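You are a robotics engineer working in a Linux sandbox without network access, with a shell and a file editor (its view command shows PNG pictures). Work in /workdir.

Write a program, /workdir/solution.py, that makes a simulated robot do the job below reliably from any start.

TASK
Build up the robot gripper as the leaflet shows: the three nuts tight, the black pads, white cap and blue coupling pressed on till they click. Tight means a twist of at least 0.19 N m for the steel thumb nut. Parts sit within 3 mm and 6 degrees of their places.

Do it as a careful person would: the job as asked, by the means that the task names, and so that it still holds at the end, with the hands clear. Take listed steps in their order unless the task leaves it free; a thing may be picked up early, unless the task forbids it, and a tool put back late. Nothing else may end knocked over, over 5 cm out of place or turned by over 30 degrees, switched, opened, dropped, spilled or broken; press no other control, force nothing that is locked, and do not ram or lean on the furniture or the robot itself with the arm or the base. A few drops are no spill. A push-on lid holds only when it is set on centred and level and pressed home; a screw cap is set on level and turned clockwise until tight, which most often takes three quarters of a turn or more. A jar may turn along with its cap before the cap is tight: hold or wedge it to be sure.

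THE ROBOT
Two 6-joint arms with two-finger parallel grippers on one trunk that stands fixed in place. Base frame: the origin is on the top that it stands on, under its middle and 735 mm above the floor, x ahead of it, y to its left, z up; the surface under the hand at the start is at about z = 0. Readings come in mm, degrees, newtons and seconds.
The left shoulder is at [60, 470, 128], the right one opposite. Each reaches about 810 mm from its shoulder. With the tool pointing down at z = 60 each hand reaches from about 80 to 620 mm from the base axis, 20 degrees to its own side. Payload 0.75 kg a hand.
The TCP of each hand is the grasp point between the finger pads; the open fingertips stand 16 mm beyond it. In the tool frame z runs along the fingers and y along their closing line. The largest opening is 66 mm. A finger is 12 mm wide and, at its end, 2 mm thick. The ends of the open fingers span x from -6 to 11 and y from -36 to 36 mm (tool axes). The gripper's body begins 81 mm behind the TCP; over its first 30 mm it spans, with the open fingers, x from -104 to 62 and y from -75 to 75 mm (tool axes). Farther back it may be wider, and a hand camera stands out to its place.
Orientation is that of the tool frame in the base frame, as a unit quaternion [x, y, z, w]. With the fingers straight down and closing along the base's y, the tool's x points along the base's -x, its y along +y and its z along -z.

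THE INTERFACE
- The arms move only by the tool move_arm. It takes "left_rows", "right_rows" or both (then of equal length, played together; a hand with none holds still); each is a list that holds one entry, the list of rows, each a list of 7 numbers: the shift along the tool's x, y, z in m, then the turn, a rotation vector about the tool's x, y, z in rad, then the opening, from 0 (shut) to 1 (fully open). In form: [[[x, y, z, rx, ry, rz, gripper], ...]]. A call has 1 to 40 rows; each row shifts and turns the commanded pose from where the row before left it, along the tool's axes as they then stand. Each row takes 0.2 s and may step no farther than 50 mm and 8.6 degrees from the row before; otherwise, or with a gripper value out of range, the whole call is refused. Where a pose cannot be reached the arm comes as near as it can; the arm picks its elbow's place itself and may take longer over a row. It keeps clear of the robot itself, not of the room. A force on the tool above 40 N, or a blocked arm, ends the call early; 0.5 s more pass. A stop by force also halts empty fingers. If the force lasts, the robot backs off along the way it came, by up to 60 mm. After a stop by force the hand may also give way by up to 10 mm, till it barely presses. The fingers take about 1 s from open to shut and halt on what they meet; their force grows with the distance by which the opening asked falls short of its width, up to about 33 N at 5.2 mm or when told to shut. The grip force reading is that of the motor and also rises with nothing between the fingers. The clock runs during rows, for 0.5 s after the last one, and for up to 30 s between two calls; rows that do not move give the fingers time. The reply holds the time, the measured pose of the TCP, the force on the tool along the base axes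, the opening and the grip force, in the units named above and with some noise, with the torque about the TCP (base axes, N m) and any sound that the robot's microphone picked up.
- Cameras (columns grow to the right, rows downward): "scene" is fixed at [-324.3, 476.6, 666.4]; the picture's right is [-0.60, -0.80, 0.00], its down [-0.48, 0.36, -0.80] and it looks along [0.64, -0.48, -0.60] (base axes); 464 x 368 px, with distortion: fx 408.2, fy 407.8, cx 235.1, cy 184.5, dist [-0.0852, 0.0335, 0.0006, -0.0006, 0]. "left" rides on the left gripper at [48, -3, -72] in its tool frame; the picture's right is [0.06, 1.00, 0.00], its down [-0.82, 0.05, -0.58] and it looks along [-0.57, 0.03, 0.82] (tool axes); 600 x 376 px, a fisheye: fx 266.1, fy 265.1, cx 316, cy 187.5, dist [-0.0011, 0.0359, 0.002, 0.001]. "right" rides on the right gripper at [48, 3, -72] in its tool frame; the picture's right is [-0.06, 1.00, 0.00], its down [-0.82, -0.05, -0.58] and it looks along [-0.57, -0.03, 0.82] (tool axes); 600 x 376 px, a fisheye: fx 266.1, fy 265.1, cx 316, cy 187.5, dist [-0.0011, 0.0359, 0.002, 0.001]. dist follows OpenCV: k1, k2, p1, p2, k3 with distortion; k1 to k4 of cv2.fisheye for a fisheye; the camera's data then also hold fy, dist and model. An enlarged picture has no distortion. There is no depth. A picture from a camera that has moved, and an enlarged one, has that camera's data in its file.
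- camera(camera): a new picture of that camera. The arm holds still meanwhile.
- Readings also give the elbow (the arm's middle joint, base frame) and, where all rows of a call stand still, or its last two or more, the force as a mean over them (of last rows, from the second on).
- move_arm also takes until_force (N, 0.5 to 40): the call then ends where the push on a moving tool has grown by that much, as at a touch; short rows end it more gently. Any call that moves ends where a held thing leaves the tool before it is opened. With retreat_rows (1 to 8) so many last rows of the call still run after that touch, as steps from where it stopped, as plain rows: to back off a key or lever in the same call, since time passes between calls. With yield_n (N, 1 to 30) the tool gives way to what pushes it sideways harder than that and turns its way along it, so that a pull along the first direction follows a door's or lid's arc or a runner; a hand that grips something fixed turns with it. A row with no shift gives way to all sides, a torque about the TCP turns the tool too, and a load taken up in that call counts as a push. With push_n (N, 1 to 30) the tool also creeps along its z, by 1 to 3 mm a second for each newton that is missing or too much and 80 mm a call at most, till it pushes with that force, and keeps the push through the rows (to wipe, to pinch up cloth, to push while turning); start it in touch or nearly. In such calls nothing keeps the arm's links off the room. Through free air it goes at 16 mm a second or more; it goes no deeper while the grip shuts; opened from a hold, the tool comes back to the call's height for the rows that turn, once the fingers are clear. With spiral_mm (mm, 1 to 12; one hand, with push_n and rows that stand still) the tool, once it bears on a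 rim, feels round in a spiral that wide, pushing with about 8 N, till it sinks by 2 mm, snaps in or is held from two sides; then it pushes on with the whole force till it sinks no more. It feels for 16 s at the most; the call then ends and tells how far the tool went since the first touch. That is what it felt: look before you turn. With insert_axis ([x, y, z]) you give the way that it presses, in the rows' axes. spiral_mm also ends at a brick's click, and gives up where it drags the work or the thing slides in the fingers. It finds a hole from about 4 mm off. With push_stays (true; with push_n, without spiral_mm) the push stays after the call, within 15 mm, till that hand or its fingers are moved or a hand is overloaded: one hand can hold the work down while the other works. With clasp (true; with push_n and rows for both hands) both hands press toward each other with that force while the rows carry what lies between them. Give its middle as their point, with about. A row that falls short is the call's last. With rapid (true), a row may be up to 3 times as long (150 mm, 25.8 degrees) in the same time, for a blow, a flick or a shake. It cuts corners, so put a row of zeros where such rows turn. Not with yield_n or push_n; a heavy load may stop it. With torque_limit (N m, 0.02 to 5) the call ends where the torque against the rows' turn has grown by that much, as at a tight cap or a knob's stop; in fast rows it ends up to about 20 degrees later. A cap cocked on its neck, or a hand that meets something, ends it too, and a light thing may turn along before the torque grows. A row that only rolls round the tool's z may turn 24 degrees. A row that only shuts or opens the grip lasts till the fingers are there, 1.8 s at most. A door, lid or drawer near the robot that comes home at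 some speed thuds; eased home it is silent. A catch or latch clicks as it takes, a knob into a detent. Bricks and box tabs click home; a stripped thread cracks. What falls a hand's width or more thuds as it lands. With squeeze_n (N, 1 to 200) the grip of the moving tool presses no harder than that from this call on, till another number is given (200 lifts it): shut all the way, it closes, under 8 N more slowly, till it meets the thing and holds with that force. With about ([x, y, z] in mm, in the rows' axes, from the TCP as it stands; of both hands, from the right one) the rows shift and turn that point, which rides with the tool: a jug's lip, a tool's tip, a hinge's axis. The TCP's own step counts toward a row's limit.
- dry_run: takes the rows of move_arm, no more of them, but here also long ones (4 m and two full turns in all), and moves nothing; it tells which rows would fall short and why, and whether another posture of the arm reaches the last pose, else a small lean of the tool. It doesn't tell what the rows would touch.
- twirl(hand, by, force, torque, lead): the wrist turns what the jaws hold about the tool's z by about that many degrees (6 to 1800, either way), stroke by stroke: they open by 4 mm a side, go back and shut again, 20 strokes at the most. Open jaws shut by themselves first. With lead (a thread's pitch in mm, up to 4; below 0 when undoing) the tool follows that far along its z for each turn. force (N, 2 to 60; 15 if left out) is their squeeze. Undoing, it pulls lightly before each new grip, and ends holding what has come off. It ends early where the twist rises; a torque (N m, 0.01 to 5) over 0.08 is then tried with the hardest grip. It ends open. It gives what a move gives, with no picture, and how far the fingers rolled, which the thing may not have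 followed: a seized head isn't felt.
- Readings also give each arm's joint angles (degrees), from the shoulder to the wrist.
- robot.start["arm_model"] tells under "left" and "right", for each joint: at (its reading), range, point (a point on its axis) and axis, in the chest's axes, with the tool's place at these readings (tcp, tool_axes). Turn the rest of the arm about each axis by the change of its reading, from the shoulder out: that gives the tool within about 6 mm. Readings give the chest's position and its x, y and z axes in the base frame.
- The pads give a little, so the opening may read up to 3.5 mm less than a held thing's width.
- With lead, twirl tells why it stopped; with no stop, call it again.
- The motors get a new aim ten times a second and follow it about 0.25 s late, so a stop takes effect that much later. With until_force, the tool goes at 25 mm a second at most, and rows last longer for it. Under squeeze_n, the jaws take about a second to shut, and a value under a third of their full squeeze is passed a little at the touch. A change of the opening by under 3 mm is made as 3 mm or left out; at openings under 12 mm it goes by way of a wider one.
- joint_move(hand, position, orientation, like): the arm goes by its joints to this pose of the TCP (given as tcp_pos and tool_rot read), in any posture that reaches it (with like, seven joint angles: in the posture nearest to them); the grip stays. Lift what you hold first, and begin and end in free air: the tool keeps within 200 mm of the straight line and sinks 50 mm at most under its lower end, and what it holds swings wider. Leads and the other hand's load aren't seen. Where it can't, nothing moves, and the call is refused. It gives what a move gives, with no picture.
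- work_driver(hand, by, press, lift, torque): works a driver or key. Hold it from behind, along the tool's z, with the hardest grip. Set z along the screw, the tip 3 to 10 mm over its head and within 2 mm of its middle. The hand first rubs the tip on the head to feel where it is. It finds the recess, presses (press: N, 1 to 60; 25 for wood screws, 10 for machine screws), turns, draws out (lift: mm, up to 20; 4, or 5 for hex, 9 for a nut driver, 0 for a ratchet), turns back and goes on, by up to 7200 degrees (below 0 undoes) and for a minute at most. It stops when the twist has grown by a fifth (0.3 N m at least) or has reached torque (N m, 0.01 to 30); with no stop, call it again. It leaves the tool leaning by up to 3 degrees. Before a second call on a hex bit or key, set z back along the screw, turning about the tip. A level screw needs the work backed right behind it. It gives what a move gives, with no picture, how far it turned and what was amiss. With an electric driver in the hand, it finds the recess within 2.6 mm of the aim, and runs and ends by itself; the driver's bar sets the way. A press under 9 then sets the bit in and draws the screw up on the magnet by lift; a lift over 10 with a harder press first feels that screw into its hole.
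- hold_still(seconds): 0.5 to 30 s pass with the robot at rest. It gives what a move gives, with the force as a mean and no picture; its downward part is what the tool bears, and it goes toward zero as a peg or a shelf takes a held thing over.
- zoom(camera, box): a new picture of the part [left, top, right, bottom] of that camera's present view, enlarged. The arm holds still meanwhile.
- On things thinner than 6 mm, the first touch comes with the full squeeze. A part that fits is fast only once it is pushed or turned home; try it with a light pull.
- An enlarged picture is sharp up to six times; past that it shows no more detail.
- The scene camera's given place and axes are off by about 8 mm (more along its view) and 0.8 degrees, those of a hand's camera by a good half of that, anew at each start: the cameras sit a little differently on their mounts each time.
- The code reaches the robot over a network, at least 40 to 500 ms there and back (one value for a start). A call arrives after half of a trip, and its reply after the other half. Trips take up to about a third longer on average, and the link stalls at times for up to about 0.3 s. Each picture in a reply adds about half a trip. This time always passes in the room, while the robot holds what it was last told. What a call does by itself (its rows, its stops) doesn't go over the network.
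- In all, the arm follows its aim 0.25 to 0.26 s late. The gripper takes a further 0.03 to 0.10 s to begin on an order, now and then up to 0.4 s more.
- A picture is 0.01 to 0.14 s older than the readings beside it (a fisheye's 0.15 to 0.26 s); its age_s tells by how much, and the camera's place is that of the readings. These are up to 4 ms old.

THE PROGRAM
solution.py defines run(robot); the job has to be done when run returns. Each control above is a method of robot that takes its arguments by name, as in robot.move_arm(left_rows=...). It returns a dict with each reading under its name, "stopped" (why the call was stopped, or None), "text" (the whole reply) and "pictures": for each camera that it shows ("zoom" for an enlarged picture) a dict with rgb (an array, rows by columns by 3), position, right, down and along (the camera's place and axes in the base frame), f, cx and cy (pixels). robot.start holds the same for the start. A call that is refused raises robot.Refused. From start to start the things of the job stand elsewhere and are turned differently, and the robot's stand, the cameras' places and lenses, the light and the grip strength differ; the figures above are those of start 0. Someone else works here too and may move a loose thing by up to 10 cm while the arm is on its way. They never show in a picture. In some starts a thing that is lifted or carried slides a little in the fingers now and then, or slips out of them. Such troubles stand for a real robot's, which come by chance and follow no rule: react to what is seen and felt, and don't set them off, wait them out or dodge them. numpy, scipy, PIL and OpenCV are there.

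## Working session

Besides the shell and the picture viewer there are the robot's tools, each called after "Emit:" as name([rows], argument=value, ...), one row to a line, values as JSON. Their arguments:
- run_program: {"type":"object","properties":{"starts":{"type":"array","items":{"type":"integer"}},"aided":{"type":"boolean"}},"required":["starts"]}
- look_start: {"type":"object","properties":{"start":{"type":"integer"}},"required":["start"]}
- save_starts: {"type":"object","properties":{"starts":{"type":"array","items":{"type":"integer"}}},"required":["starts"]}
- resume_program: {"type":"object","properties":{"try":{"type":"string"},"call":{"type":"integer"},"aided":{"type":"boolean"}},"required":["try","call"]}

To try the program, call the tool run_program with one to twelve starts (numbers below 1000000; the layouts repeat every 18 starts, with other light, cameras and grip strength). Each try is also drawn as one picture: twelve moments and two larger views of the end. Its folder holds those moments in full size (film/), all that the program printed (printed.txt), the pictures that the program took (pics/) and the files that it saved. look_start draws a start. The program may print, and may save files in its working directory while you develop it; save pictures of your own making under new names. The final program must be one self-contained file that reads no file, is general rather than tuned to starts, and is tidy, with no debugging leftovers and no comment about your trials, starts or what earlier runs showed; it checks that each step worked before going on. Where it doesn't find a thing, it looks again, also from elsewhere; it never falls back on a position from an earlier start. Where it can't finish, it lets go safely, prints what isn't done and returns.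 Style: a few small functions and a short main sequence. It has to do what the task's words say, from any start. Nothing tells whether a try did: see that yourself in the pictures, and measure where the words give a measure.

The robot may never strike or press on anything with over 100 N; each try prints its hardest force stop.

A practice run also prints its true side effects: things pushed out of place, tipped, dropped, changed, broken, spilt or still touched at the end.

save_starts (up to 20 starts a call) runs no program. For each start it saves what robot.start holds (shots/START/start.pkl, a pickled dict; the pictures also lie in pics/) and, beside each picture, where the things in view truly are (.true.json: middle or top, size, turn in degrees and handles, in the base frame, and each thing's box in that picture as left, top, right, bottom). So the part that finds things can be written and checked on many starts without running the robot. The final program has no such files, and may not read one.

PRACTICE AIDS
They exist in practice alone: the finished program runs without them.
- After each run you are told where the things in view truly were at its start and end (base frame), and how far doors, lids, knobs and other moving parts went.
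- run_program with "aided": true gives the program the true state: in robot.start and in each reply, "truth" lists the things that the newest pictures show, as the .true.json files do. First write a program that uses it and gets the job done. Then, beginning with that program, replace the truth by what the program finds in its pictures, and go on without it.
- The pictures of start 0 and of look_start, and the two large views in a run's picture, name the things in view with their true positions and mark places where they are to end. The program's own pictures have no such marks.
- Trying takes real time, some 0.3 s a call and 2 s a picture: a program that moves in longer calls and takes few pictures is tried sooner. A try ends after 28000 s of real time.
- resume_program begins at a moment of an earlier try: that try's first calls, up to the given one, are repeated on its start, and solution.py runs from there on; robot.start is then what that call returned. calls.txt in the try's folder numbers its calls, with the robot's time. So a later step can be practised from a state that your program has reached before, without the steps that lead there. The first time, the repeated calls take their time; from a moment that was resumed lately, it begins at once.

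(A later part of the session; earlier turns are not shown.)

```bash
cd /workdir && cat src/0_head.py src/a_geometry.py src/b_shapes.py src/c_vision.py
```

```text
import collections
import functools
import itertools

import cv2
import numpy as np
from scipy.optimize import least_squares
from scipy.spatial import ConvexHull
from scipy.spatial.transform import Rotation


# ---------------------------------------------------------------- geometry
# Lengths are in mm and angles in degrees; a pose is a 4 x 4 matrix.

def unit(v):
    v = np.asarray(v, float)
    return v / (np.linalg.norm(v, axis=-1, keepdims=True) + 1e-12)


def turn(vector):
    pose = np.eye(4)
    pose[:3, :3] = cv2.Rodrigues(np.radians(np.asarray(vector, float)))[0]
    return pose


def rx(angle):
    return turn([angle, 0, 0])


def ry(angle):
    return turn([0, angle, 0])


def rz(angle):
    return turn([0, 0, angle])


def shift(x=0.0, y=0.0, z=0.0):
    pose = np.eye(4)
    pose[:3, 3] = x, y, z
    return pose


def nudge(six):
    """The pose that a shift and a rotation vector make."""
    pose = turn(six[3:])
    pose[:3, 3] = six[:3]
    return pose


def six_of(pose):
    return np.r_[pose[:3, 3], Rotation.from_matrix(pose[:3, :3]).as_rotvec(degrees=True)]


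def inv(pose):
    out = np.eye(4)
    out[:3, :3] = pose[:3, :3].T
    out[:3, 3] = -pose[:3, :3].T @ pose[:3, 3]
    return out


def apply(pose, points):
    return np.asarray(points, float) @ pose[:3, :3].T + pose[:3, 3]


def yaw_of(pose):
    return np.degrees(np.arctan2(pose[1, 0], pose[0, 0]))


def wrap(angle, period=360.0):
    return (angle + period / 2) % period - period / 2


def angle_between(a, b):
    return np.degrees(np.arccos(np.clip(unit(a) @ unit(b), -1, 1)))


def distance(a, b):
    return np.linalg.norm(a[:3, 3] - b[:3, 3])


# ---------------------------------------------------------------- shapes

class Shape:
    """Edges to look for in pictures, and convex solids that hide things or stand in the way."""

    def __init__(self, pitch=1.0):
        self.pitch = pitch
        self.points, self.tangents = np.zeros((0, 3)), np.zeros((0, 3))
        self.solids, self.corners, self.rods, self.radius = [], [], [], 0.0

    def add(self, points, tangents):
        self.points = np.vstack([self.points, points])
        self.tangents = np.vstack([self.tangents, tangents])
        return self

    def line(self, a, b):
        a, b = np.array(a, float), np.array(b, float)
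        count = max(2, int(np.linalg.norm(b - a) / self.pitch))
        share = (np.arange(count)[:, None] + 1) / (count + 1)
        return self.add(a + share * (b - a), np.tile(unit(b - a), (count, 1)))

    def path(self, corners, z, pose=np.eye(4)):
        corners = apply(pose, [(x, y, z) for x, y in corners])
        for a, b in zip(corners, corners[1:]):
            self.line(a, b)
        return self

    def ring(self, radius, z, x=0.0, y=0.0, first=0.0, last=360.0):
        count = max(12, int(np.radians(last - first) * radius / self.pitch))
        a = np.radians(first + (np.arange(count) + 0.5) * (last - first) / count)
        return self.add(np.c_[x + radius * np.cos(a), y + radius * np.sin(a), np.full(count, z)],
                        np.c_[-np.sin(a), np.cos(a), np.zeros(count)])

    def hull(self, corners):
        planes = np.unique(ConvexHull(corners).equations.round(5), axis=0)
        self.solids.append(planes * [1, 1, 1, -1])
        self.corners.append(np.array(corners, float))
        self.radius = max(self.radius, np.linalg.norm(corners, axis=1).max())
        return self

    def block(self, xs, ys, zs, pose=np.eye(4)):
        return self.hull(apply(pose, list(itertools.product(xs, ys, zs))))

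    def box(self, xs, ys, zs):
        rim = [(xs[i], ys[j]) for i, j in ((0, 0), (1, 0), (1, 1), (0, 1), (0, 0))]
        for x, y in rim[:4]:
            self.line((x, y, zs[0]), (x, y, zs[1]))
        return self.path(rim, zs[0]).path(rim, zs[1]).block(xs, ys, zs)

    def drum(self, radius, low, high, x=0.0, y=0.0):
        a = np.radians(np.arange(0, 360, 15))
        return self.hull([(x + radius * np.cos(b), y + radius * np.sin(b), z) for b in a for z in (low, high)])

    def rod(self, radius, low, high, x=0.0, y=0.0):
        """A drum whose two sides show as edges."""
        self.rods.append((radius, low, high, x, y))
        return self.drum(radius, low, high, x, y)

    def join(self, other, pose):
        """Take in another shape that stands upright at that pose."""
        for corners in other.corners:
            self.hull(apply(pose, corners))
        self.rods += [(r, low + pose[2, 3], high + pose[2, 3], *apply(pose, [x, y, 0])[:2])
                      for r, low, high, x, y in other.rods]
        every = round(self.pitch / other.pitch)
        return self.add(apply(pose, other.points[::every]), other.tangents[::every] @ pose[:3, :3].T)

    def edges_from(self, eye):
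        points, tangents = [self.points], [self.tangents]
        for radius, low, high, x, y in self.rods:
            count = max(2, int((high - low) / self.pitch))
            z = low + (np.arange(count) + 0.5) * (high - low) / count
            off = max(np.hypot(eye[0] - x, eye[1] - y), radius + 0.01)
            for side in (-1, 1):
                a = np.arctan2(eye[1] - y, eye[0] - x) + side * np.arccos(radius / off)
                points.append(np.c_[0 * z + x + radius * np.cos(a), 0 * z + y + radius * np.sin(a), z])
                tangents.append(np.tile([0.0, 0.0, 1.0], (count, 1)))
        return np.vstack(points), np.vstack(tangents)

    def gaps(self, points):
        """For each point, a lower bound of its distance from the solids."""
        return np.min([(points @ planes[:, :3].T - planes[:, 3]).max(1) for planes in self.solids], 0)


# ---------------------------------------------------------------- fitting shapes to pictures

class View:
    """An enlarged picture from a hand's camera."""

    def __init__(self, picture, arm):
        self.rgb, self.arm, self.width = picture["rgb"], arm, arm.width
        self.f, self.centre = picture["f"], np.array([picture["cx"], picture["cy"]])
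        self.tone = np.log(self.rgb.astype(np.float32) + 20)
        told = shift(*picture["position"])
        told[:3, :3] = Rotation.from_matrix(np.transpose([picture[k] for k in ("right", "down", "along")])).as_matrix()
        self.read = inverse(arm.side, told @ inv(MOUNT[arm.side]))
        self.cache = {}
        self.place()

    def place(self):
        """Work out where the camera stood, with the arm's present calibration."""
        self.tool = forward(self.arm.side, self.read + self.arm.errors[:6])
        self.pose = self.tool @ self.arm.mount
        self.screens = [(fingers(round(self.width)), self.tool)]

    def project(self, points):
        local = apply(inv(self.pose), points)
        return self.centre + self.f * local[..., :2] / np.maximum(local[..., 2:], 1.0)

    def on_plane(self, pixels, height):
        pixels = np.asarray(pixels, float)
        rays = np.concatenate([(pixels - self.centre) / self.f, np.ones(pixels.shape[:-1] + (1,))], -1)
        rays = rays @ self.pose[:3, :3].T
        return self.pose[:3, 3] + rays * (height - self.pose[2, 3]) / np.minimum(rays[..., 2:], -1e-3)

    def slopes(self, sigma):
        """The colour gradient's tensor (xx, xy, yy) at one scale."""
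        if sigma not in self.cache:
            smooth = cv2.GaussianBlur(self.tone, (0, 0), sigma)
            gx = cv2.Sobel(smooth, cv2.CV_32F, 1, 0, scale=sigma / 8)
            gy = cv2.Sobel(smooth, cv2.CV_32F, 0, 1, scale=sigma / 8)
            self.cache[sigma] = np.dstack([(a * b).mean(2) for a, b in ((gx, gx), (gx, gy), (gy, gy))])
        return self.cache[sigma]

    def edges(self, blur):
        """How surely an edge of each of 12 directions passes near each pixel."""
        key = ("edges", blur)
        if key not in self.cache:
            if blur:
                size = 2 * int(round(blur * 0.6)) + 1
                disc = cv2.getStructuringElement(cv2.MORPH_RECT, (size, size))
                maps = [cv2.GaussianBlur(cv2.dilate(m, disc), (0, 0), blur * 0.7) for m in self.edges(0)]
            else:
                xx, xy, yy = cv2.split(self.slopes(1.3))
                total = xx + yy + 1e-9
                strength = total / (total + EDGE_STEP ** 2)
                c, s = (xx - yy) / total, 2 * xy / total
                maps = [strength * np.maximum(c * np.cos(a) + s * np.sin(a), 0) ** 3
                        for a in np.arange(12, dtype=np.float32) * np.float32(np.pi / 6)]
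            self.cache[key] = np.array(maps)
        return self.cache[key]


EDGE_STEP = 0.018


def blocked(points, eye, planes):
    """Which points the convex solid (rows of n, d with n x <= d) hides from the eye."""
    rate = (eye - points) @ planes[:, :3].T
    room = planes[:, 3] - 0.15 - points @ planes[:, :3].T
    t = room / np.where(np.abs(rate) < 1e-9, 1e-9, rate)
    enter = np.where(rate < 0, t, 0).max(1)
    leave = np.where(rate >= 0, t, 1).min(1)
    return enter < leave


class Outline:
    """The edge points of a shape that a view can see, and how they move with the shape's pose."""

    def __init__(self, view, shape, pose, framed=True):
        self.view = view
        eye = apply(inv(pose), view.pose[:3, 3])
        points, tangents = shape.edges_from(eye)
        world = apply(pose, points)
        pixels = view.project(world)
        seen = (pixels > 4).all(1) & (pixels < np.array(view.rgb.shape[1::-1]) - 5).all(1) | (not framed)
        for other, where in [(shape, pose)] + view.screens:
            back = inv(where)
            for planes in other.solids:
                seen[seen] = ~blocked(apply(back, world[seen]), apply(back, view.pose[:3, 3]), planes)
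        self.seen = seen
        self.points, self.pixels = points[seen], pixels[seen]
        along = unit(view.project(apply(pose, self.points + 0.1 * tangents[seen])) - self.pixels)
        self.normals = along[:, ::-1] * [1, -1]
        self.sector = np.round(np.arctan2(self.normals[:, 1], self.normals[:, 0]) * 12 / np.pi).astype(int) % 12
        self.motion = np.stack([(view.project(apply(pose @ nudge(step), self.points)) - self.pixels) / 0.01
                                for step in np.eye(6) * 0.01], -1)

    def support(self, steps, blur):
        """Per step of the pose and per point: how well the picture shows that edge."""
        maps = self.view.edges(blur)
        u = np.rint(self.pixels[:, 0] + steps @ self.motion[:, 0].T).astype(int).clip(0, maps.shape[2] - 1)
        v = np.rint(self.pixels[:, 1] + steps @ self.motion[:, 1].T).astype(int).clip(0, maps.shape[1] - 1)
        return maps[self.sector, v, u]

    def offsets(self, reach):
        """Per point: the distance in pixels to the likeliest edge across it, and its weight."""
        span = np.arange(-reach - 1, reach + 1.01, 0.5)
        at = (self.pixels[:, None] + span[None, :, None] * self.normals[:, None]).astype(np.float32)
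        tensor = cv2.remap(self.view.slopes(1.0), at[..., 0], at[..., 1], cv2.INTER_CUBIC,
                           borderMode=cv2.BORDER_REPLICATE)
        nx, ny = self.normals[:, :1], self.normals[:, 1:]
        power = np.maximum(tensor[..., 0] * nx * nx + 2 * tensor[..., 1] * nx * ny + tensor[..., 2] * ny * ny, 0)
        straight = power / (np.abs(tensor[..., 0] + tensor[..., 2]) + 1e-9)
        size = np.sqrt(power)
        left, mid, right = size[:, :-2], size[:, 1:-1], size[:, 2:]
        weight = (mid > left) * (mid >= right) * (power / (power + EDGE_STEP ** 2) * straight ** 3)[:, 1:-1]
        best = (weight * np.exp(-(span[1:-1] / reach) ** 2)).argmax(1)
        rows = np.arange(len(best))
        a, b, c = left[rows, best], mid[rows, best], right[rows, best]
        return span[1:-1][best] + 0.25 * (a - c) / np.minimum(a - 2 * b + c, -1e-9), weight[rows, best]


def outlines_of(views, shape, pose):
    return [o for o in (Outline(view, shape, pose) for view in views) if len(o.points) > 5]


def match(views, shape, pose):
    """The share of the shape's visible edges that the pictures bear out."""
    found = [o.support(np.zeros((1, 6)), 1.5)[0] for o in outlines_of(views, shape, pose)]
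    return float(np.concatenate(found).mean()) if found else 0.0


def search(views, shape, guess, spread):
    """Coarse to fine random search within the spread (6 x 6, a root of the covariance) of a guess."""
    random = np.random.default_rng(0)
    mean, root = np.zeros(6), np.eye(6)
    for _ in range(7):
        outlines = outlines_of(views, shape, guess @ nudge(spread @ mean))
        if not outlines:
            break
        wobble = np.mean([np.sqrt(((o.motion @ spread @ root) ** 2).sum((1, 2)).mean()) for o in outlines])
        blur = next((b for b in (12, 6, 3) if wobble > 3 * b), 1.5)
        tries = random.standard_normal((1200, 6)) @ root.T
        tries[0] = 0
        score = np.concatenate([o.support(tries @ spread.T, blur) for o in outlines], 1).mean(1)
        best = tries[np.argsort(0.002 * ((mean + tries) ** 2).sum(1) - score)[:30]]
        centre = best[:8].mean(0)
        root = np.linalg.cholesky((best - centre).T @ (best - centre) / 20 + 0.03 * root @ root.T)
        mean = mean + centre
        if wobble < 2:
            break
    return guess @ nudge(spread @ mean)


def polish(views, shape, pose, guess, spread):
    """Least squares on the distances to the edges; gives the pose and what the pictures tell of it."""
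    prior = np.linalg.inv(spread @ spread.T)
    told = np.zeros((6, 6))
    for reach, scale in ((5, 2.0), (3, 1.0), (2.5, 0.7), (2.5, 0.6)):
        outlines = outlines_of(views, shape, pose)
        if not outlines:
            break
        gaps, weights = (np.concatenate(x) for x in zip(*[o.offsets(reach) for o in outlines]))
        slope = np.concatenate([np.einsum("ni,nij->nj", o.normals, o.motion) for o in outlines])
        so_far, step = six_of(inv(guess) @ pose), np.zeros(6)
        for _ in range(6):
            w = 0.3 * weights / (1 + ((gaps - slope @ step) / scale) ** 2) ** 2
            told = slope.T @ (slope * w[:, None])
            step = np.linalg.solve(told + prior, slope.T @ (w * gaps) - prior @ so_far)
        pose = pose @ nudge(step)
    return pose, told


def fit(views, shape, guess, sigma, frame=None):
    """The pose near a guess at which the shape suits the pictures best, its match and its information.

    sigma holds the guess's six uncertainties, along and about the axes of frame (else the shape's own)."""
    local = np.eye(4) if frame is None else inv(guess) @ frame
    spread = np.kron(np.eye(2), local[:3, :3])
    spread[:3, 3:] = np.radians(np.cross(local[:3, 3], local[:3, :3], axis=0))
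    spread = spread * sigma
    pose, told = polish(views, shape, search(views, shape, guess, spread), guess, spread)
    return pose, match(views, shape, pose), told
```

```bash
cd /workdir && cat src/d_kin.py src/e_parts.py src/f_arm.py
```

```text
# ---------------------------------------------------------------- the arms' kinematics

UPPER, UPPER_RISE, FOREARM, HAND = 305.85, 78.77, 300.0, 199.75
LOWEST = np.array([-120, -80, 21, -130, 18, -165])
HIGHEST = np.array([120, 64, 150, 130, 122, 165])
PLAY = np.array([0.2, 0.7, 0.27, 0.2, 0.22, 0.15])  # half of each joint's dead band
SIGN = {"left": -1, "right": 1}
MOUNT = {"left": nudge([47.5, -3.0, -70.7, -28.06, -26.45, 83.65]),
         "right": nudge([47.5, 2.9, -71.7, -26.87, -28.52, 90.24])}


def shoulder(side):
    return np.array([60.0, -470.0 * SIGN[side], 128.0])


def forward(side, q):
    """The pose of the TCP at six joint angles."""
    s = SIGN[side]
    elbow = shift(*shoulder(side)) @ rz(s * q[0]) @ ry(q[1] - UPPER_RISE) @ shift(UPPER)
    wrist = elbow @ ry(q[2] - 90 + UPPER_RISE) @ shift(FOREARM)
    return wrist @ rx(s * q[3]) @ ry(q[4]) @ rx(s * q[5]) @ shift(HAND) @ ry(90)


def inverse(side, pose):
    """The joint angles, elbow up, that bring the TCP to a pose (or nearest, with a straight arm)."""
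    s = SIGN[side]
    wrist = pose[:3, 3] - HAND * pose[:3, 2] - shoulder(side)
    far = np.clip(np.linalg.norm(wrist), 20, UPPER + FOREARM - 1e-6)
    rise = np.degrees(np.arctan2(wrist[2], np.hypot(wrist[0], wrist[1])))
    above = np.degrees(np.arccos((UPPER ** 2 + far ** 2 - FOREARM ** 2) / (2 * UPPER * far)))
    below = np.degrees(np.arccos((FOREARM ** 2 + far ** 2 - UPPER ** 2) / (2 * FOREARM * far)))
    heading = np.degrees(np.arctan2(wrist[1], wrist[0]))
    q1 = UPPER_RISE - rise - above
    m = inv(rz(heading) @ ry(below - rise)) @ pose @ ry(-90)
    return np.array([s * heading, q1, 90 - q1 - rise + below,
                     s * np.degrees(np.arctan2(m[1, 0], -m[2, 0])),
                     np.degrees(np.arccos(np.clip(m[0, 0], -1, 1))),
                     s * np.degrees(np.arctan2(m[0, 1], m[0, 2]))])


def within_limits(q):
    return bool((q > LOWEST).all() and (q < HIGHEST).all())


def raised(side, q, height):
    """The posture with the tool that much higher, drawn in toward the shoulder if it has to be."""
    pose = shift(z=height) @ forward(side, q)
    wrist = pose[:3, 3] - HAND * pose[:3, 2] - shoulder(side)
    out = min(1.0, np.sqrt(max(592 ** 2 - wrist[2] ** 2, 0)) / np.hypot(*wrist[:2]))
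    return np.clip(inverse(side, shift(*(wrist[:2] * (out - 1))) @ pose), LOWEST, HIGHEST) if height else q


def sweep(side, postures, pace=30.0):
    """Postures in between the given ones, no more than pace mm or 7 degrees apart."""
    path = []
    for a, b in zip(postures, postures[1:]):
        marks = [forward(side, q) for q in np.linspace(a, b, 9)]
        steps = np.array([six_of(inv(m) @ n) for m, n in zip(marks, marks[1:])]) * 8
        count = np.maximum(np.linalg.norm(steps[:, :3], axis=1) / pace, np.linalg.norm(steps[:, 3:], axis=1) / 7)
        path += list(np.linspace(a, b, int(np.ceil(count.max())) + 1)[1:])
    return path


# ---------------------------------------------------------------- the gripper

TIP_X, TIP_Z, FULL = 3.2, 16.8, 66.0  # the middle of the fingertips' end; the widest opening


def finger_section(back, width):
    """The corners of one finger's cross-section, that far behind its tip."""
    half = 5.4 + 0.265 * back
    return [(TIP_X + x, width / 2 + y, TIP_Z - back) for x in (-half, half) for y in (0.085 * back, 2 + 0.3 * back)]


@functools.lru_cache(maxsize=None)
def fingers(width):
    """Both fingers, a little oversized, as what they hide."""
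    shape = Shape()
    corners = np.array(finger_section(0, width) + finger_section(66, width))
    for side in (-1, 1):
        shape.hull([(c + d) * [1, side, 1] for c in corners for d in itertools.product((-0.5, 0.5), repeat=3)])
    return shape


def fingertips(width):
    """The edges of the fingertips that the hand's camera sees."""
    shape = Shape()
    for side in (-1, 1):
        far, near, rim, root = np.array([(-2.14, width / 2, 16.85), (8.47, width / 2, 16.85),
                                         (8.47, width / 2 + 1.75, 16.85), (-7.93, width / 2 + 1.85, -5.15)]) * [1, side, 1]
        shape.line(root, far).line(far, near).line(near, rim)
    return shape


@functools.lru_cache(maxsize=None)
def skin(width):
    """Points on the gripper's skin, and the room that each of them needs."""
    points = []
    for back in (0, 3, 6, 10, 14, 19, 24, 30, 37, 45, 54, 64, 75):
        a, b, c, d = np.array(finger_section(back, width))
        count = 4 if back < 10 else 5
        points += [p * [1, side, 1] for p in (*np.linspace(a, c, count), *np.linspace(b, d, count)) for side in (-1, 1)]
    for xs, ys, zs in (((-22, 22), np.linspace(-75, 75, 11), (-72, -111)), ((36, 50, 62), (-12, 0, 12), (-62, -78, -95)),
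                       (np.linspace(-104, -30, 6), (-24, 0, 24), (-83, -125)), ((-35, 35), (-35, 35), (-140, -170, -200))):
        points += list(itertools.product(xs, ys, zs))
    points = np.array(points, float)
    return points, 0.6 + 0.06 * (TIP_Z - points[:, 2])


# ---------------------------------------------------------------- the kit

WOOD, GREY, GOLD, RED, BLUE, CORK, OTHER, HIDDEN = range(8)
TOP = 56.3  # the height of the body's top, in which its frame lies


def body_shape():
    shape = Shape(2.0).drum(79.5, -TOP, -12)
    for slot in map(rz, (0, 120, 240)):
        turned = yaw_of(slot)
        shape.ring(79.7, 0, first=turned + 10, last=turned + 110)
        shape.path([(78.6, 12.73), (27, 12.73), (27, -12.73), (78.6, -12.73)], 0, slot)
        shape.hull(apply(slot, [(x, y, z) for z in (-12, 0) for x, y in [(22, 12.8), (0, 25.5)] + [
            (79.5 * np.cos(a), 79.5 * np.sin(a)) for a in np.radians(np.linspace(9.3, 110.7, 9))]]))
        shape.ring(4, -2.58, *apply(slot, [43, 0, 0])[:2])
        for side in (-32, 32):
            shape.ring(4.36, 0.89, *apply(slot @ rz(side), [68, 0, 0])[:2])
    shape.drum(26.8, -12, 0).ring(2.95, 44.6).rod(3.99, 0, 43.6)
    return shape.ring(2.98, 11.5, -61.9).rod(3.92, 0, 10.5, -61.9)


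def star_shape():
    shape = Shape().drum(11, 0, 8).ring(5.35, 8).ring(5.35, 0)
    for angle in (0, 120, 240):
        for z in (0, 8):
            shape.path([(9.8, 4.9), (40.5, 4.9), (40.5, -4.9), (9.8, -4.9)], z, rz(angle))
            shape.ring(11, z, first=angle + 27, last=angle + 93)
        shape.block((0, 40.5), (-4.9, 4.9), (0, 8), rz(angle))
    return shape


def cork_shape():
    shape = Shape(2.0).box((-45.8, 45.8), (-69.8, 69.8), (0, 15))
    for y in (-48, 0, 48):
        shape.ring(5.5, 15, -26, y).ring(4, 15, 26, y)
    return shape


Grasp = collections.namedtuple("Grasp", "tool width cost")  # tool: the TCP's pose in the part's frame
PINCH = shift(TIP_X, 0, TIP_Z - 4)  # the point between the fingertips, in the tool's frame
ACROSS, ALONG, ENDS = np.eye(4), rz(90), rx(90)  # the fingers close along a part's y, x or z
LEANS = sorted({0, 8, 16, 24, 31, 38, 45, 52, 60, 75} | {90, 105, 120, 135, 150, 165, 180})


class Kind:
    """A sort of part. Its frame lies in the middle of its underside as it is built in."""

    def __init__(self, name, colour, shape, holds, rests, period=360, flips=False, shade=(0.0, 9.0), fill=0.7,
                 squeeze=200):
        """holds: (point, closing line, width, cost); rests: the ways it can lie; period: of its turning symmetry;
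        shade: its brightness over the table's; fill: the least share of it that shows its colour."""
        self.name, self.colour, self.shape, self.shade, self.fill = name, colour, shape, shade, fill
        self.period, self.squeeze = period, squeeze
        self.points = np.vstack(shape.corners)
        self.middle = shift(z=self.points[:, 2].max() / 2)
        self.rests = [self.laid(rest) for rest in rests]
        self.turns = [rz(angle) for angle in range(0, 360, period)]
        self.alike = self.turns + [self.middle @ rx(180) @ inv(self.middle) @ t for t in self.turns if flips]
        self.grasps = [Grasp(shift(*point) @ line @ ry(180 + lean) @ rz(half) @ shift(z=-back) @ inv(PINCH), width,
                             cost + 9 * back)
                       for point, line, width, cost in holds for lean in LEANS + [-a for a in LEANS[1:-1]]
                       for half in ((0,) if period < 120 and line is ACROSS else (0, 180)) for back in (0, 1.5, 3)]

    def laid(self, rest):
        """Its pose when it lies on the table that way, with its middle over the origin."""
        pose = rest @ inv(self.middle)
        return shift(z=-apply(pose, self.points)[:, 2].min()) @ pose


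UP, LYING, OVER = np.eye(4), ry(90), rx(180)
JAW = Kind("base jaw", GREY,
           Shape().box((-23.9, 23.9), (-11.9, 11.9), (0, 20)).ring(6.1, 20, -10).ring(6.1, 0, -10)
           .rod(2.85, 20, 47.3, 13).ring(2.4, 48, 13),
           [((0, 0, 17), ACROSS, 24, 0), ((0, 0, 10), ACROSS, 24, 3), ((-14, 0, 12), ACROSS, 24, 20),
            ((14, 0, 12), ACROSS, 24, 20), ((0, 0, 10), ALONG, 48, 25)],
           [UP, rx(90), rx(-90), ry(90), ry(-90)], fill=0.3)
DOWEL = Kind("brass dowel", GOLD,
             Shape(0.7).rod(5, 1, 20).ring(4, 21).ring(5, 20).ring(5, 1).ring(4, 0).drum(4, 0, 21),
             [((0, 0, 16.5), ACROSS, 10, 0), ((0, 0, 10.5), ACROSS, 10, 3), ((0, 0, 10.5), ENDS, 21, 30)],
             [UP, LYING], 15, True, fill=0.45)
FINGER = Kind("red finger", RED,
              Shape().box((-30.9, 30.9), (-10.9, 10.9), (0, 12)).ring(4.5, 12, 19).ring(6.2, 12, -4).ring(4.5, 0, 19)
              .ring(6.2, 0, -4).ring(8, 15, -21).ring(5.1, 15, -21).drum(8, 12, 15, -21),
              [((0, 0, 6), ACROSS, 22, 0), ((-16, 0, 6), ACROSS, 22, 20), ((16, 0, 6), ACROSS, 22, 20),
               ((0, 0, 6), ALONG, 62, 45)],
              [UP, rx(90), rx(-90), OVER @ ry(-2.9)], fill=0.55)
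NUT = Kind("thumb nut", GREY,
           Shape().rod(12.8, 1, 14).ring(12, 15).ring(4.15, 15).ring(12, 0).ring(4.15, 0).drum(12, 0, 15),
           [((-2.7, 0, 7), ACROSS, 26, 0), ((0, 0, 7.5), ENDS, 15, 30)], [UP, LYING], 15, True, fill=0.3)
SPRING = Kind("spring", GREY,
              Shape(0.7).rod(7.4, 0, 25.4).ring(7.4, 25.4).ring(6, 25.4).ring(7.4, 0.6),
              [((0, 0, 20), ACROSS, 15, 0), ((0, 0, 13), ACROSS, 15, 5)], [UP, LYING], 15, True, fill=0.15)
STAR = Kind("yellow star", GOLD, star_shape(), [((22, 0, 5), ACROSS, 10, 0), ((32, 0, 5), ACROSS, 10, 20)],
            [UP], 120, True)
COUPLING = Kind("blue coupling", BLUE,
                Shape(0.7).rod(7.9, 0, 21).ring(7.9, 0).ring(7.9, 21).rod(5.5, 22, 26).ring(5.5, 26).ring(2, 26),
                [((0, 0, 15), ACROSS, 16, 0), ((0, 0, 10), ACROSS, 16, 10), ((0, 0, 13), ENDS, 26, 30)],
                [LYING, UP, OVER], 15, fill=0.3)
CAP = Kind("white cap", GREY, Shape(0.7).rod(8.5, 0, 12.5).ring(8.5, 0).ring(8.5, 12.5).ring(7, 14).drum(7, 0, 14),
           [((0, 0, 7), ACROSS, 17, 0), ((0, 0, 7), ENDS, 14, 30)], [UP, LYING, OVER], 15, shade=(0.7, 9))
PAD = Kind("black pad", GREY,
           Shape(0.7).rod(4, 1, 10).ring(3, 0).rod(8.2, 10, 36).ring(8.2, 10).ring(6.5, 39).drum(6.5, 36, 39),
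           [((0, 0, 28), ACROSS, 16.5, 0), ((0, 0, 21), ACROSS, 16.5, 10), ((0, 0, 19.5), ENDS, 39, 30)],
           [LYING, OVER], 15, shade=(0, 0.55))
KINDS = (JAW, DOWEL, FINGER, NUT, SPRING, STAR, COUPLING, CAP, PAD)


# ---------------------------------------------------------------- an arm

class Arm:
    """One arm. Its poses are true ones: the readings with the errors that the calibration has found."""

    def __init__(self, robot, side):
        self.robot, self.side = robot, side
        self.errors = np.zeros(12)  # of the six joints, then of the camera's mount
        self.slack = np.zeros(6)  # where each joint's command stands within its dead band
        self.opening = FULL
        self.note(robot.start)

    def note(self, reply):
        """Take in a reply; the TCP's place is read more finely than the joints."""
        self.reply, self.width = reply, reply[self.side + "_grip_width"]
        q = np.delete(reply[self.side + "_joint angles"], 2)
        here = forward(self.side, q)[:3, 3]
        rates = np.array([forward(self.side, q + step)[:3, 3] - here for step in np.eye(6) * 0.01]).T / 0.01
        self.read = q + np.linalg.pinv(rates) @ (reply[self.side + "_tcp_pos"] - here)

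    @property
    def joints(self):
        return self.read + self.errors[:6]

    @property
    def pose(self):
        return forward(self.side, self.joints)

    @property
    def mount(self):
        return MOUNT[self.side] @ nudge(self.errors[6:])

    def follow(self, path, **options):
        """Pass through joint postures, leading each joint over its dead band; tells why it stopped, if it did."""
        here, rows = self.joints, []
        aim = forward(self.side, self.read + self.slack)
        for q in path:
            self.slack = np.where(np.abs(q - here) > 0.025, np.sign(q - here) * PLAY, self.slack)
            before, aim, here = aim, forward(self.side, q - self.errors[:6] + self.slack), q
            step = six_of(inv(before) @ aim)
            pieces = int(max(np.linalg.norm(step[:3]) / 49, np.linalg.norm(step[3:]) / 8.5)) + 1
            rows += pieces * [[*(step[:3] / 1000 / pieces).tolist(), *np.radians(step[3:] / pieces).tolist(),
                               self.opening / FULL]]
        for first in range(0, len(rows), 40):
            self.note(self.robot.move_arm(**{self.side + "_rows": [rows[first:first + 40]]}, **options))
            if self.reply["stopped"]:
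                self.slack = np.zeros(6)
                break
        return self.reply["stopped"]

    def line(self, goal, pace=15.0, **options):
        """Go straight to a pose, pace mm a row."""
        start = self.pose
        way = six_of(inv(start) @ goal)
        count = int(max(np.linalg.norm(way[:3]) / pace, np.linalg.norm(way[3:]) / 5)) + 1
        return self.follow([inverse(self.side, start @ nudge(way * (k + 1) / count)) for k in range(count)], **options)

    def grip(self, opening, **options):
        self.opening = float(np.clip(opening, 0, FULL))
        return self.follow([self.joints], **options)

    def look(self, point, radius):
        """An enlarged view of the ball of that radius round a point."""
        lens = self.robot.start["pictures"][self.side]
        x, y, z = apply(inv(self.pose @ self.mount), point)
        middle = [lens["cx"], lens["cy"]] + lens["f"] * np.arctan2(np.hypot(x, y), z) * unit([x, y])
        half = int(np.clip(lens["f"] * np.arctan2(radius, np.linalg.norm([x, y, z])), 50, 150))
        u, v = np.clip(middle, half, np.array(lens["rgb"].shape[1::-1]) - half).astype(int).tolist()
        picture = self.robot.zoom(camera=self.side, box=[u - half, v - half, u + half, v + half])["pictures"]["zoom"]
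        return View(picture, self)
```

```bash
cd /workdir && cat src/g_scene.py src/h_calib.py src/i_find.py
```

```text
# ---------------------------------------------------------------- what stands on the table

class Thing:
    def __init__(self, shape, pose, kind=None):
        self.shape, self.pose, self.kind = shape, pose, kind
        self.loose, self.seen_from = kind is not None, 0.0


class Scene:
    """The things that are known, and the ways of an arm among them."""

    def __init__(self, arms):
        stand = Shape().drum(50, 0, 62).block((-22, 22), (-22, 22), (0, 700), ry(-12))
        foot = Shape().drum(78, 0, 190).drum(112, 0, 22)
        self.fixtures = [Thing(stand, np.eye(4))] + [Thing(foot, shift(*shoulder(side)[:2])) for side in SIGN]
        self.arms, self.busy, self.body, self.things = arms, None, None, []

    def room(self, points, needs=0.0, but=()):
        """The least that is left to spare between the points and the table or any thing."""
        least = (points[:, 2] - needs).min()
        needs = np.broadcast_to(needs, len(points))
        for thing in self.fixtures + self.things:
            near = np.linalg.norm(points - thing.pose[:3, 3], axis=1) - needs < thing.shape.radius + least
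            if thing not in but and near.any():
                least = min(least, (thing.shape.gaps(apply(inv(thing.pose), points[near])) - needs[near]).min())
        return least

    def room_for(self, tool, width, but=()):
        points, needs = skin(round(width))
        return self.room(apply(tool, points), needs, but)

    def go(self, arm, goal, load=None):
        """Take an arm to a posture, with the other one parked out of its way."""
        for other in self.arms:
            if other is not arm and effort(other.joints, PARKED) > 30:
                self.travel(other, PARKED)
        self.busy = arm
        return self.travel(arm, goal, load)

    def travel(self, arm, goal, load=None):
        """Take an arm to a posture, over whatever lies between; load holds points of what it carries."""
        ends = [forward(arm.side, q) for q in (arm.joints, goal)]

        def spare(q):
            tool = forward(arm.side, q)
            room = min(self.room_for(tool, width) for width in {arm.width, max(arm.opening, arm.width * (load is not None))})
            if load is not None:
                room = min(room, self.room(apply(tool, load)))
            return room - min(22, 0.4 * min(distance(tool, end) for end in ends) - 1)

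        best = None
        for height in (0, 80, 110, 140, 170, 210, 260, 320):
            via = [raised(arm.side, q, max(height - end[2, 3], 0)) for q, end in zip((arm.joints, goal), ends)]
            stops = [arm.joints, *via, goal]
            worst = min(map(spare, sweep(arm.side, stops, 12) or [goal]))
            if best is None or worst > best[0] + 1:
                best = worst, stops
            if worst >= 0:
                break
        path = sweep(arm.side, best[1]) or [goal]
        before = path[-2] if len(path) > 1 else arm.joints
        return arm.follow([(arm.joints * 2 + path[0]) / 3, *path[:-1], (before + goal * 2) / 3, goal, goal])


PARKED = np.array([5.0, -25, 110, 0, 95, 0])
DOWN = ry(180)  # the tool pointing straight down
SIGHT = 14.0  # the camera sees best along a line this far off the tool's axis


def viewing_pose(arm, point, far, yaw, lean):
    """The tool pose that shows a point from that far, along a line that leans from the vertical."""
    tool = rz(yaw) @ ry(lean + SIGHT) @ DOWN
    sight = apply(tool @ ry(-SIGHT), [0, 0, far])
    return shift(*(point - sight - apply(tool, arm.mount[:3, 3]))) @ tool


def effort(a, b):
    return np.abs((a - b) * [2, 1, 1, 0.5, 0.5, 0.25]).sum()


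def vantage(scene, arm, point, far, leans=(0, -15, 15, -30, 30), yaws=range(0, 360, 20)):
    """The cost and the posture of the handiest view of a point, or None."""
    options = []
    for yaw, lean in itertools.product(yaws, leans):
        q = inverse(arm.side, viewing_pose(arm, point, far, yaw, lean))
        if within_limits(q):
            options.append((effort(q, arm.joints) + 8 * abs(lean) + abs(q[3]), q))
    options.sort(key=lambda option: option[0])
    return next((o for o in options if scene.room_for(forward(arm.side, o[1]), FULL) > 18), None)


# ---------------------------------------------------------------- colours

def hues(view):
    """Per pixel: how red and how yellow it is, whatever its brightness."""
    tone = np.log(cv2.GaussianBlur(view.rgb.astype(np.float32), (0, 0), 1.3) + 6)
    return tone[..., :2] - tone[..., 1:]


def silhouette(view, solids, grow=0):
    """The pixels that (shape, pose) pairs cover."""
    mask = np.zeros(view.rgb.shape[:2], np.uint8)
    for shape, pose in solids:
        for corners in shape.corners:
            local = apply(inv(view.pose) @ pose, corners)
            if local[:, 2].min() > 1:
                pixels = (view.centre + view.f * local[:, :2] / local[:, 2:]).clip(-3e4, 3e4)
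                cv2.fillConvexPoly(mask, cv2.convexHull(pixels.astype(np.int32)), 1)
    return cv2.dilate(mask, cv2.getStructuringElement(cv2.MORPH_ELLIPSE, (2 * grow + 1,) * 2)) > 0


def learn_wood(arm, views):
    """The table's hue in this arm's camera is the commonest warm one."""
    found = np.vstack([hues(view)[::8, ::8].reshape(-1, 2) for view in views if view.arm is arm])
    arm.wood = np.median(found[found.sum(1) > np.percentile(found.sum(1), 25)], axis=0)


def colours(view):
    """Per pixel: its colour, told from the table's."""
    if "colours" not in view.cache:
        off = hues(view) - view.arm.wood
        hidden = silhouette(view, view.screens[:1], 6)
        plain = (np.abs(off).max(2) < 0.07) & ~hidden
        if plain.mean() > 0.1:
            off -= np.median(off[plain], axis=0)
        red, yellow = off[..., 0], off[..., 1]
        view.cache["colours"] = np.select(
            [hidden, red > 0.3 + np.maximum(yellow, 0), (red < -0.25) & (yellow > -0.1), yellow > 0.16,
             red + yellow < -0.75, 0.6 * red + yellow < -0.14, (red > 0.1) & (yellow > -0.05)],
            [HIDDEN, RED, OTHER, GOLD, BLUE, GREY, CORK], WOOD).astype(np.uint8)
    return view.cache["colours"]


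CELL = 4.0
GRID = np.stack(np.meshgrid(np.arange(-60, 700, CELL), np.arange(-600, 600, CELL), indexing="ij"), -1)


def colours_at(views, height):
    """Per view and per cell of the grid at that height: the colour seen there."""
    points = np.dstack([GRID, np.full(GRID.shape[:2], height)])
    return np.array([cv2.remap(colours(view), view.project(points).astype(np.float32), None, cv2.INTER_NEAREST,
                               borderValue=HIDDEN) for view in views])


# ---------------------------------------------------------------- the body, and calibrating on it

def find_body(scene, views):
    """Look for a grey disc with table round it, and fit the body there."""
    seen = colours_at(views, TOP)
    grey = ((seen == GREY).sum(0) / np.maximum((seen != HIDDEN).sum(0), 1)).astype(np.float32)
    radius = np.hypot(*np.mgrid[-30:31, -30:31]) * CELL
    disc, ring = radius < 72, (radius > 92) & (radius < 115)
    score = cv2.filter2D(grey, -1, disc / disc.sum() - ring / ring.sum()) + 1e-3 * (seen != HIDDEN).any(0)
    for thing in scene.fixtures:
        score[np.linalg.norm(GRID - thing.pose[:2, 3], axis=2) < 150] = -1
    middle = np.r_[GRID.reshape(-1, 2)[score.argmax()], TOP]
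    scene.body = Thing(body_shape(), shift(*middle))
    scene.things.append(scene.body)
    for arm in sorted(scene.arms, key=lambda arm: arm is not views[-1].arm):
        for far in (230, 280):
            way = vantage(scene, arm, middle, far)
            if way:
                scene.go(arm, way[1])
                view = arm.look(middle, 105)
                tries = [fit([view], scene.body.shape, shift(*middle) @ rz(yaw), [12, 12, 8, 2, 2, 12]) for yaw in range(0, 120, 30)]
                pose = max(tries, key=lambda t: t[1])[0]
                pose, score = max((fit([view], scene.body.shape, pose @ rz(yaw), [1] * 6) for yaw in (0, 120, 240)), key=lambda t: t[1])[:2]
                if score > 0.6:
                    scene.body.pose = shift(*pose[:2, 3], TOP) @ rz(yaw_of(pose))
                    return True
    scene.things.remove(scene.body)
    return False


ERROR_SIZES = np.array([1.2, 0.6, 0.6, 3.0, 2.5, 3.0, 4, 4, 8, 0.6, 0.6, 0.6])
SIGHTINGS = ((0, 0, 200), (70, 25, 170), (140, 0, 170), (140, -35, 200), (50, -35, 170), (-50, -35, 200),
             (-140, -30, 170), (-140, 10, 220), (-70, 25, 190), (0, 20, 160))  # heading, lean, distance


def adjust(scene, sightings, tips):
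    """Find the arms' errors and the body's pose that suit all sightings of the body and of the fingertips."""
    def misfit(x):
        body = inv(shift(*x[:3]) @ rz(x[3]))
        errors = dict(zip(scene.arms, x[4:].reshape(2, 12)))
        gaps = [six_of(body @ forward(arm.side, read + errors[arm][:6]) @ MOUNT[arm.side] @ nudge(errors[arm][6:]) @ seen)
                * [3, 3, 3, 7, 7, 7] for arm, read, seen in sightings]
        gaps += [six_of(MOUNT[arm.side] @ nudge(errors[arm][6:]) @ seen) * [3, 3, 3, 0, 0, 2] for arm, seen in tips]
        return np.r_[np.ravel(gaps), (x[2] - TOP) / 0.5, x[4:] / np.tile(ERROR_SIZES, 2)]

    x = np.r_[scene.body.pose[:3, 3], yaw_of(scene.body.pose), np.ravel([arm.errors for arm in scene.arms])]
    x = least_squares(misfit, least_squares(misfit, x, max_nfev=4).x, loss="soft_l1", f_scale=2, max_nfev=6).x
    scene.body.pose = shift(*x[:3]) @ rz(x[3])
    for arm, errors in zip(scene.arms, x[4:].reshape(2, 12)):
        arm.errors = errors


def calibrate(scene):
    """Let each hand's camera look at the body from all round; tells whether both have seen enough of it."""
    sightings, tips = [], []
    for arm in sorted(scene.arms, key=lambda arm: arm is not scene.busy):
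        count = 0
        for heading, lean, far in SIGHTINGS:
            middle = scene.body.pose[:3, 3]
            outward = np.degrees(np.arctan2(*(middle - shoulder(arm.side))[1::-1]))
            way = vantage(scene, arm, middle, far, [lean, lean * 0.7, lean - 12], outward + heading + np.array([0, -15, 15]))
            if way:
                scene.go(arm, way[1])
                view = arm.look(middle, 90)
                sigma = np.array([12, 12, 12, 3.5, 3.5, 3.5]) / (1, 1.7, 2.5, 3.5, 5)[min(count, 4)]
                pose, score, _ = max((fit([view], scene.body.shape, scene.body.pose, sigma * k) for k in (0.4, 1)), key=lambda t: t[1])
                say('calib', arm.side, heading, lean, six_of(inv(scene.body.pose) @ pose), round(score, 2))  # DEV
                if score > 0.65:
                    count += 1
                    sightings.append((arm, view.read, inv(view.pose) @ pose))
                    view.screens = []
                    pose, score, _ = fit([view], fingertips(view.width), view.tool, [1, 1, 1.5, 0.05, 0.05, 0.5])
                    if count > 3 and score > 0.75:
                        tips.append((arm, inv(view.pose) @ pose))
                    adjust(scene, sightings, tips)
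        say('errors', arm.side, arm.errors, six_of(scene.body.pose))  # DEV
        if count < 4:
            return False
    return True


def survey(scene, offset=0.0):
    """Views of the whole table within reach, from above."""
    views = []
    for arm in sorted(scene.arms, key=lambda arm: arm is not scene.busy):
        spots = ((290, 420), (470, 420), (480, 250), (280, 255), (100, 260), (110, 85), (280, 85), (450, 80))
        for x, y in spots[::-1 if scene.busy is arm else 1]:
            point = np.array([x + offset, offset / 2 - SIGN[arm.side] * y, 0])
            way = vantage(scene, arm, point, 350)
            if way:
                scene.go(arm, way[1])
                views.append(arm.look(point, 150))
    return views


# ---------------------------------------------------------------- finding the parts

def patches(mask):
    count, labels = cv2.connectedComponents(mask.astype(np.uint8))
    return [labels == k for k in range(1, count)]


def mark_scenery(scene, views):
    """Note the big things that are in the way: cork boards and leaflets."""
    seen = colours_at(views, 15)
    share = np.isin(seen, (CORK, GOLD, RED, BLUE)).sum(0) / np.maximum((seen != HIDDEN).sum(0), 1)
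    for patch in patches(cv2.morphologyEx(np.uint8(share > 0.3), cv2.MORPH_OPEN, np.ones((3, 3)))):
        if (patch & (seen == CORK).any(0)).sum() * CELL ** 2 > 3000:
            middle, size, angle = cv2.minAreaRect(GRID[patch].astype(np.float32))
            pose = shift(*middle) @ rz(angle + 90 * (size[0] > size[1]))
            best = max(views, key=lambda view: -np.linalg.norm(view.pose[:2, 3] - middle))
            found, score, _ = max((fit([best], cork_shape(), pose @ rz(half), [7, 7, 1, 0.3, 0.3, 4]) for half in (0, 180)),
                                  key=lambda t: t[1])
            rough = Shape().block(np.array([-1, 1]) * (min(size) / 2 + 12), np.array([-1, 1]) * (max(size) / 2 + 12), (0, 50))
            scene.things.append(Thing(cork_shape(), found) if score > 0.55 else Thing(rough, pose))
    seen = colours_at(views, 0)
    solid = (seen == GREY).any(0) & ((seen == WOOD).sum(0) <= (seen == GREY).sum(0) / 4)
    solid = cv2.morphologyEx(np.uint8(solid), cv2.MORPH_CLOSE, np.ones((2, 2)))
    solid[GRID[..., 0] < scene.body.pose[0, 3] + 130] = 0
    for patch in patches(cv2.morphologyEx(solid, cv2.MORPH_OPEN, np.ones((9, 9)))):
        columns = patch.any(0)
        xs, ys = GRID[patch.argmax(0), 0, 0][columns], GRID[0, columns, 1]
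        front = xs < np.percentile(xs, 30) + 20
        if front.sum() > 12:
            slope, x = np.polyfit(ys[front], xs[front], 1)
            low, high = ys[front].min() - 6, ys[front].max() + 6
            corners = [(x + slope * y + back, y, z) for y in (low, high) for back, z in ((-5, 0), (110, 280), (220, 280), (220, 0))]
            scene.things.append(Thing(Shape().hull(corners), np.eye(4)))


def likeness(view, kind, pose, patch):
    """How well a part at that pose accounts for the edges, the colour and the shade of a patch."""
    inside = silhouette(view, [(kind.shape, pose)]) & ~silhouette(view, view.screens)
    if inside.sum() < 30 or (colours(view)[inside] == kind.colour).mean() < kind.fill:
        return 0.0
    around = cv2.dilate(np.uint8(inside), np.ones((41, 41))) > 0
    table = around & (colours(view) == WOOD)
    shade = np.exp(np.median(view.tone[inside]) - np.median(view.tone[table])) if table.any() else kind.shade[0]
    covered = (cv2.dilate(np.uint8(inside), np.ones((7, 7)))[patch] > 0).mean()
    return match([view], kind.shape, pose) * (0.4 + 0.6 * covered) * (1 if kind.shade[0] <= shade <= kind.shade[1] else 0.6)


def on_table(kind, pose):
    """A frame under the part's middle, along the table."""
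    return shift(*(pose @ kind.middle)[:2, 3])


def identify(view, patch):
    """The kind and pose of the part that a patch of colour shows, and how sure that is."""
    depth = cv2.distanceTransform(np.uint8(cv2.morphologyEx(np.uint8(patch), cv2.MORPH_CLOSE, np.ones((15, 15)))), cv2.DIST_L2, 3)
    seeds = [np.argwhere(patch).mean(0)[::-1], np.argwhere(depth > 0.9 * depth.max())[0, ::-1]]
    steps = np.array([(x, y, 0) for x in range(-6, 7, 2) for y in range(-6, 7, 2)], float)
    shown = np.bincount(colours(view)[patch], minlength=8) / patch.sum()
    guesses = []
    for kind in (kind for kind in KINDS if shown[kind.colour] > 0.2):
        for order, rest in enumerate(kind.rests):
            round_ = kind.period < 120 and abs(rest[2, 2]) > 0.9
            height = apply(rest, kind.points)[:, 2].max()
            spots = [view.on_plane(seed, min(height, 20) * 0.7)[:2] for seed in seeds]
            tries = []
            for spot in spots[:1 + (np.linalg.norm(spots[0] - spots[1]) > 8)]:
                for yaw in range(0, 1 if round_ else max(kind.period, 120) if kind is STAR else 360, 15):
                    pose = shift(*spot) @ rz(yaw) @ rest
                    outline = Outline(view, kind.shape, pose)
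                    if len(outline.points) > 20:
                        score = outline.support(np.c_[steps @ pose[:3, :3], 0 * steps], 3).mean(1)
                        tries.append((score.max(), shift(*steps[score.argmax()]) @ pose))
            guesses += [(likeness(view, kind, pose, patch) ** 0.3 * score, kind, pose, order)
                        for score, pose in sorted(tries, key=lambda t: -t[0])[:3]]
    best = 0.0, None, None
    for score, kind, pose, order in sorted(guesses, key=lambda g: -g[0])[:7]:
        if score > 0:
            pose = fit([view], kind.shape, pose, [1.5, 1.5, 1.5, 0.4, 0.4, 5], on_table(kind, pose))[0]
            best = max(best, (likeness(view, kind, pose, patch) - 0.03 * (order > 0), kind, pose), key=lambda t: t[0])
    return best


def in_sight(view, thing):
    """The share of a thing's edges that nothing hides in a view."""
    screens, view.screens = view.screens, []
    whole = Outline(view, thing.shape, thing.pose, framed=False).seen.sum()
    view.screens = screens
    return Outline(view, thing.shape, thing.pose).seen.sum() / max(whole, 1)


def take_in(scene, view):
    """Bring the list of loose things up to date with a view."""
    fixed = [(thing.shape, thing.pose) for thing in scene.fixtures + scene.things if not thing.loose]
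    view.screens = view.screens[:1] + fixed
    hidden = silhouette(view, view.screens, 3)
    hidden[:3], hidden[-3:], hidden[:, :3], hidden[:, -3:] = True, True, True, True
    coloured = ~np.isin(colours(view), (WOOD, CORK, HIDDEN)) & ~hidden
    for thing in [thing for thing in scene.things if thing.loose]:
        covered = silhouette(view, [(thing.shape, thing.pose)])
        far = distance(view.pose, thing.pose)
        if covered.any() and not (covered & hidden).any() and far < max(0.8 * thing.seen_from, 230):
            scene.things.remove(thing)
    for _ in range(2):
        known = silhouette(view, [(t.shape, t.pose) for t in scene.things if t.loose], round(3 * view.f / view.pose[2, 3]))
        for patch in patches(cv2.morphologyEx(np.uint8(coloured & ~known), cv2.MORPH_CLOSE, np.ones((5, 5)))):
            outline = view.on_plane(np.argwhere(patch)[:, ::-1], 10)
            area = patch.sum() * (np.linalg.norm(outline[0] - view.pose[:3, 3]) / view.f) ** 2
            if not 25 < area < 5000:
                continue
            score, kind, pose = identify(view, patch)
            thing = kind and Thing(kind.shape, pose, kind)
            say('   patch', view.n, outline.mean(0)[:2].round(), round(area), kind and kind.name, round(score, 2), kind and round(in_sight(view, thing), 2))  # DEV
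            if score > 0.45 and in_sight(view, thing) > 0.7:
                thing.seen_from, thing.score = distance(view.pose, pose), score
                scene.things.append(thing)
            else:
                coloured &= ~patch
```

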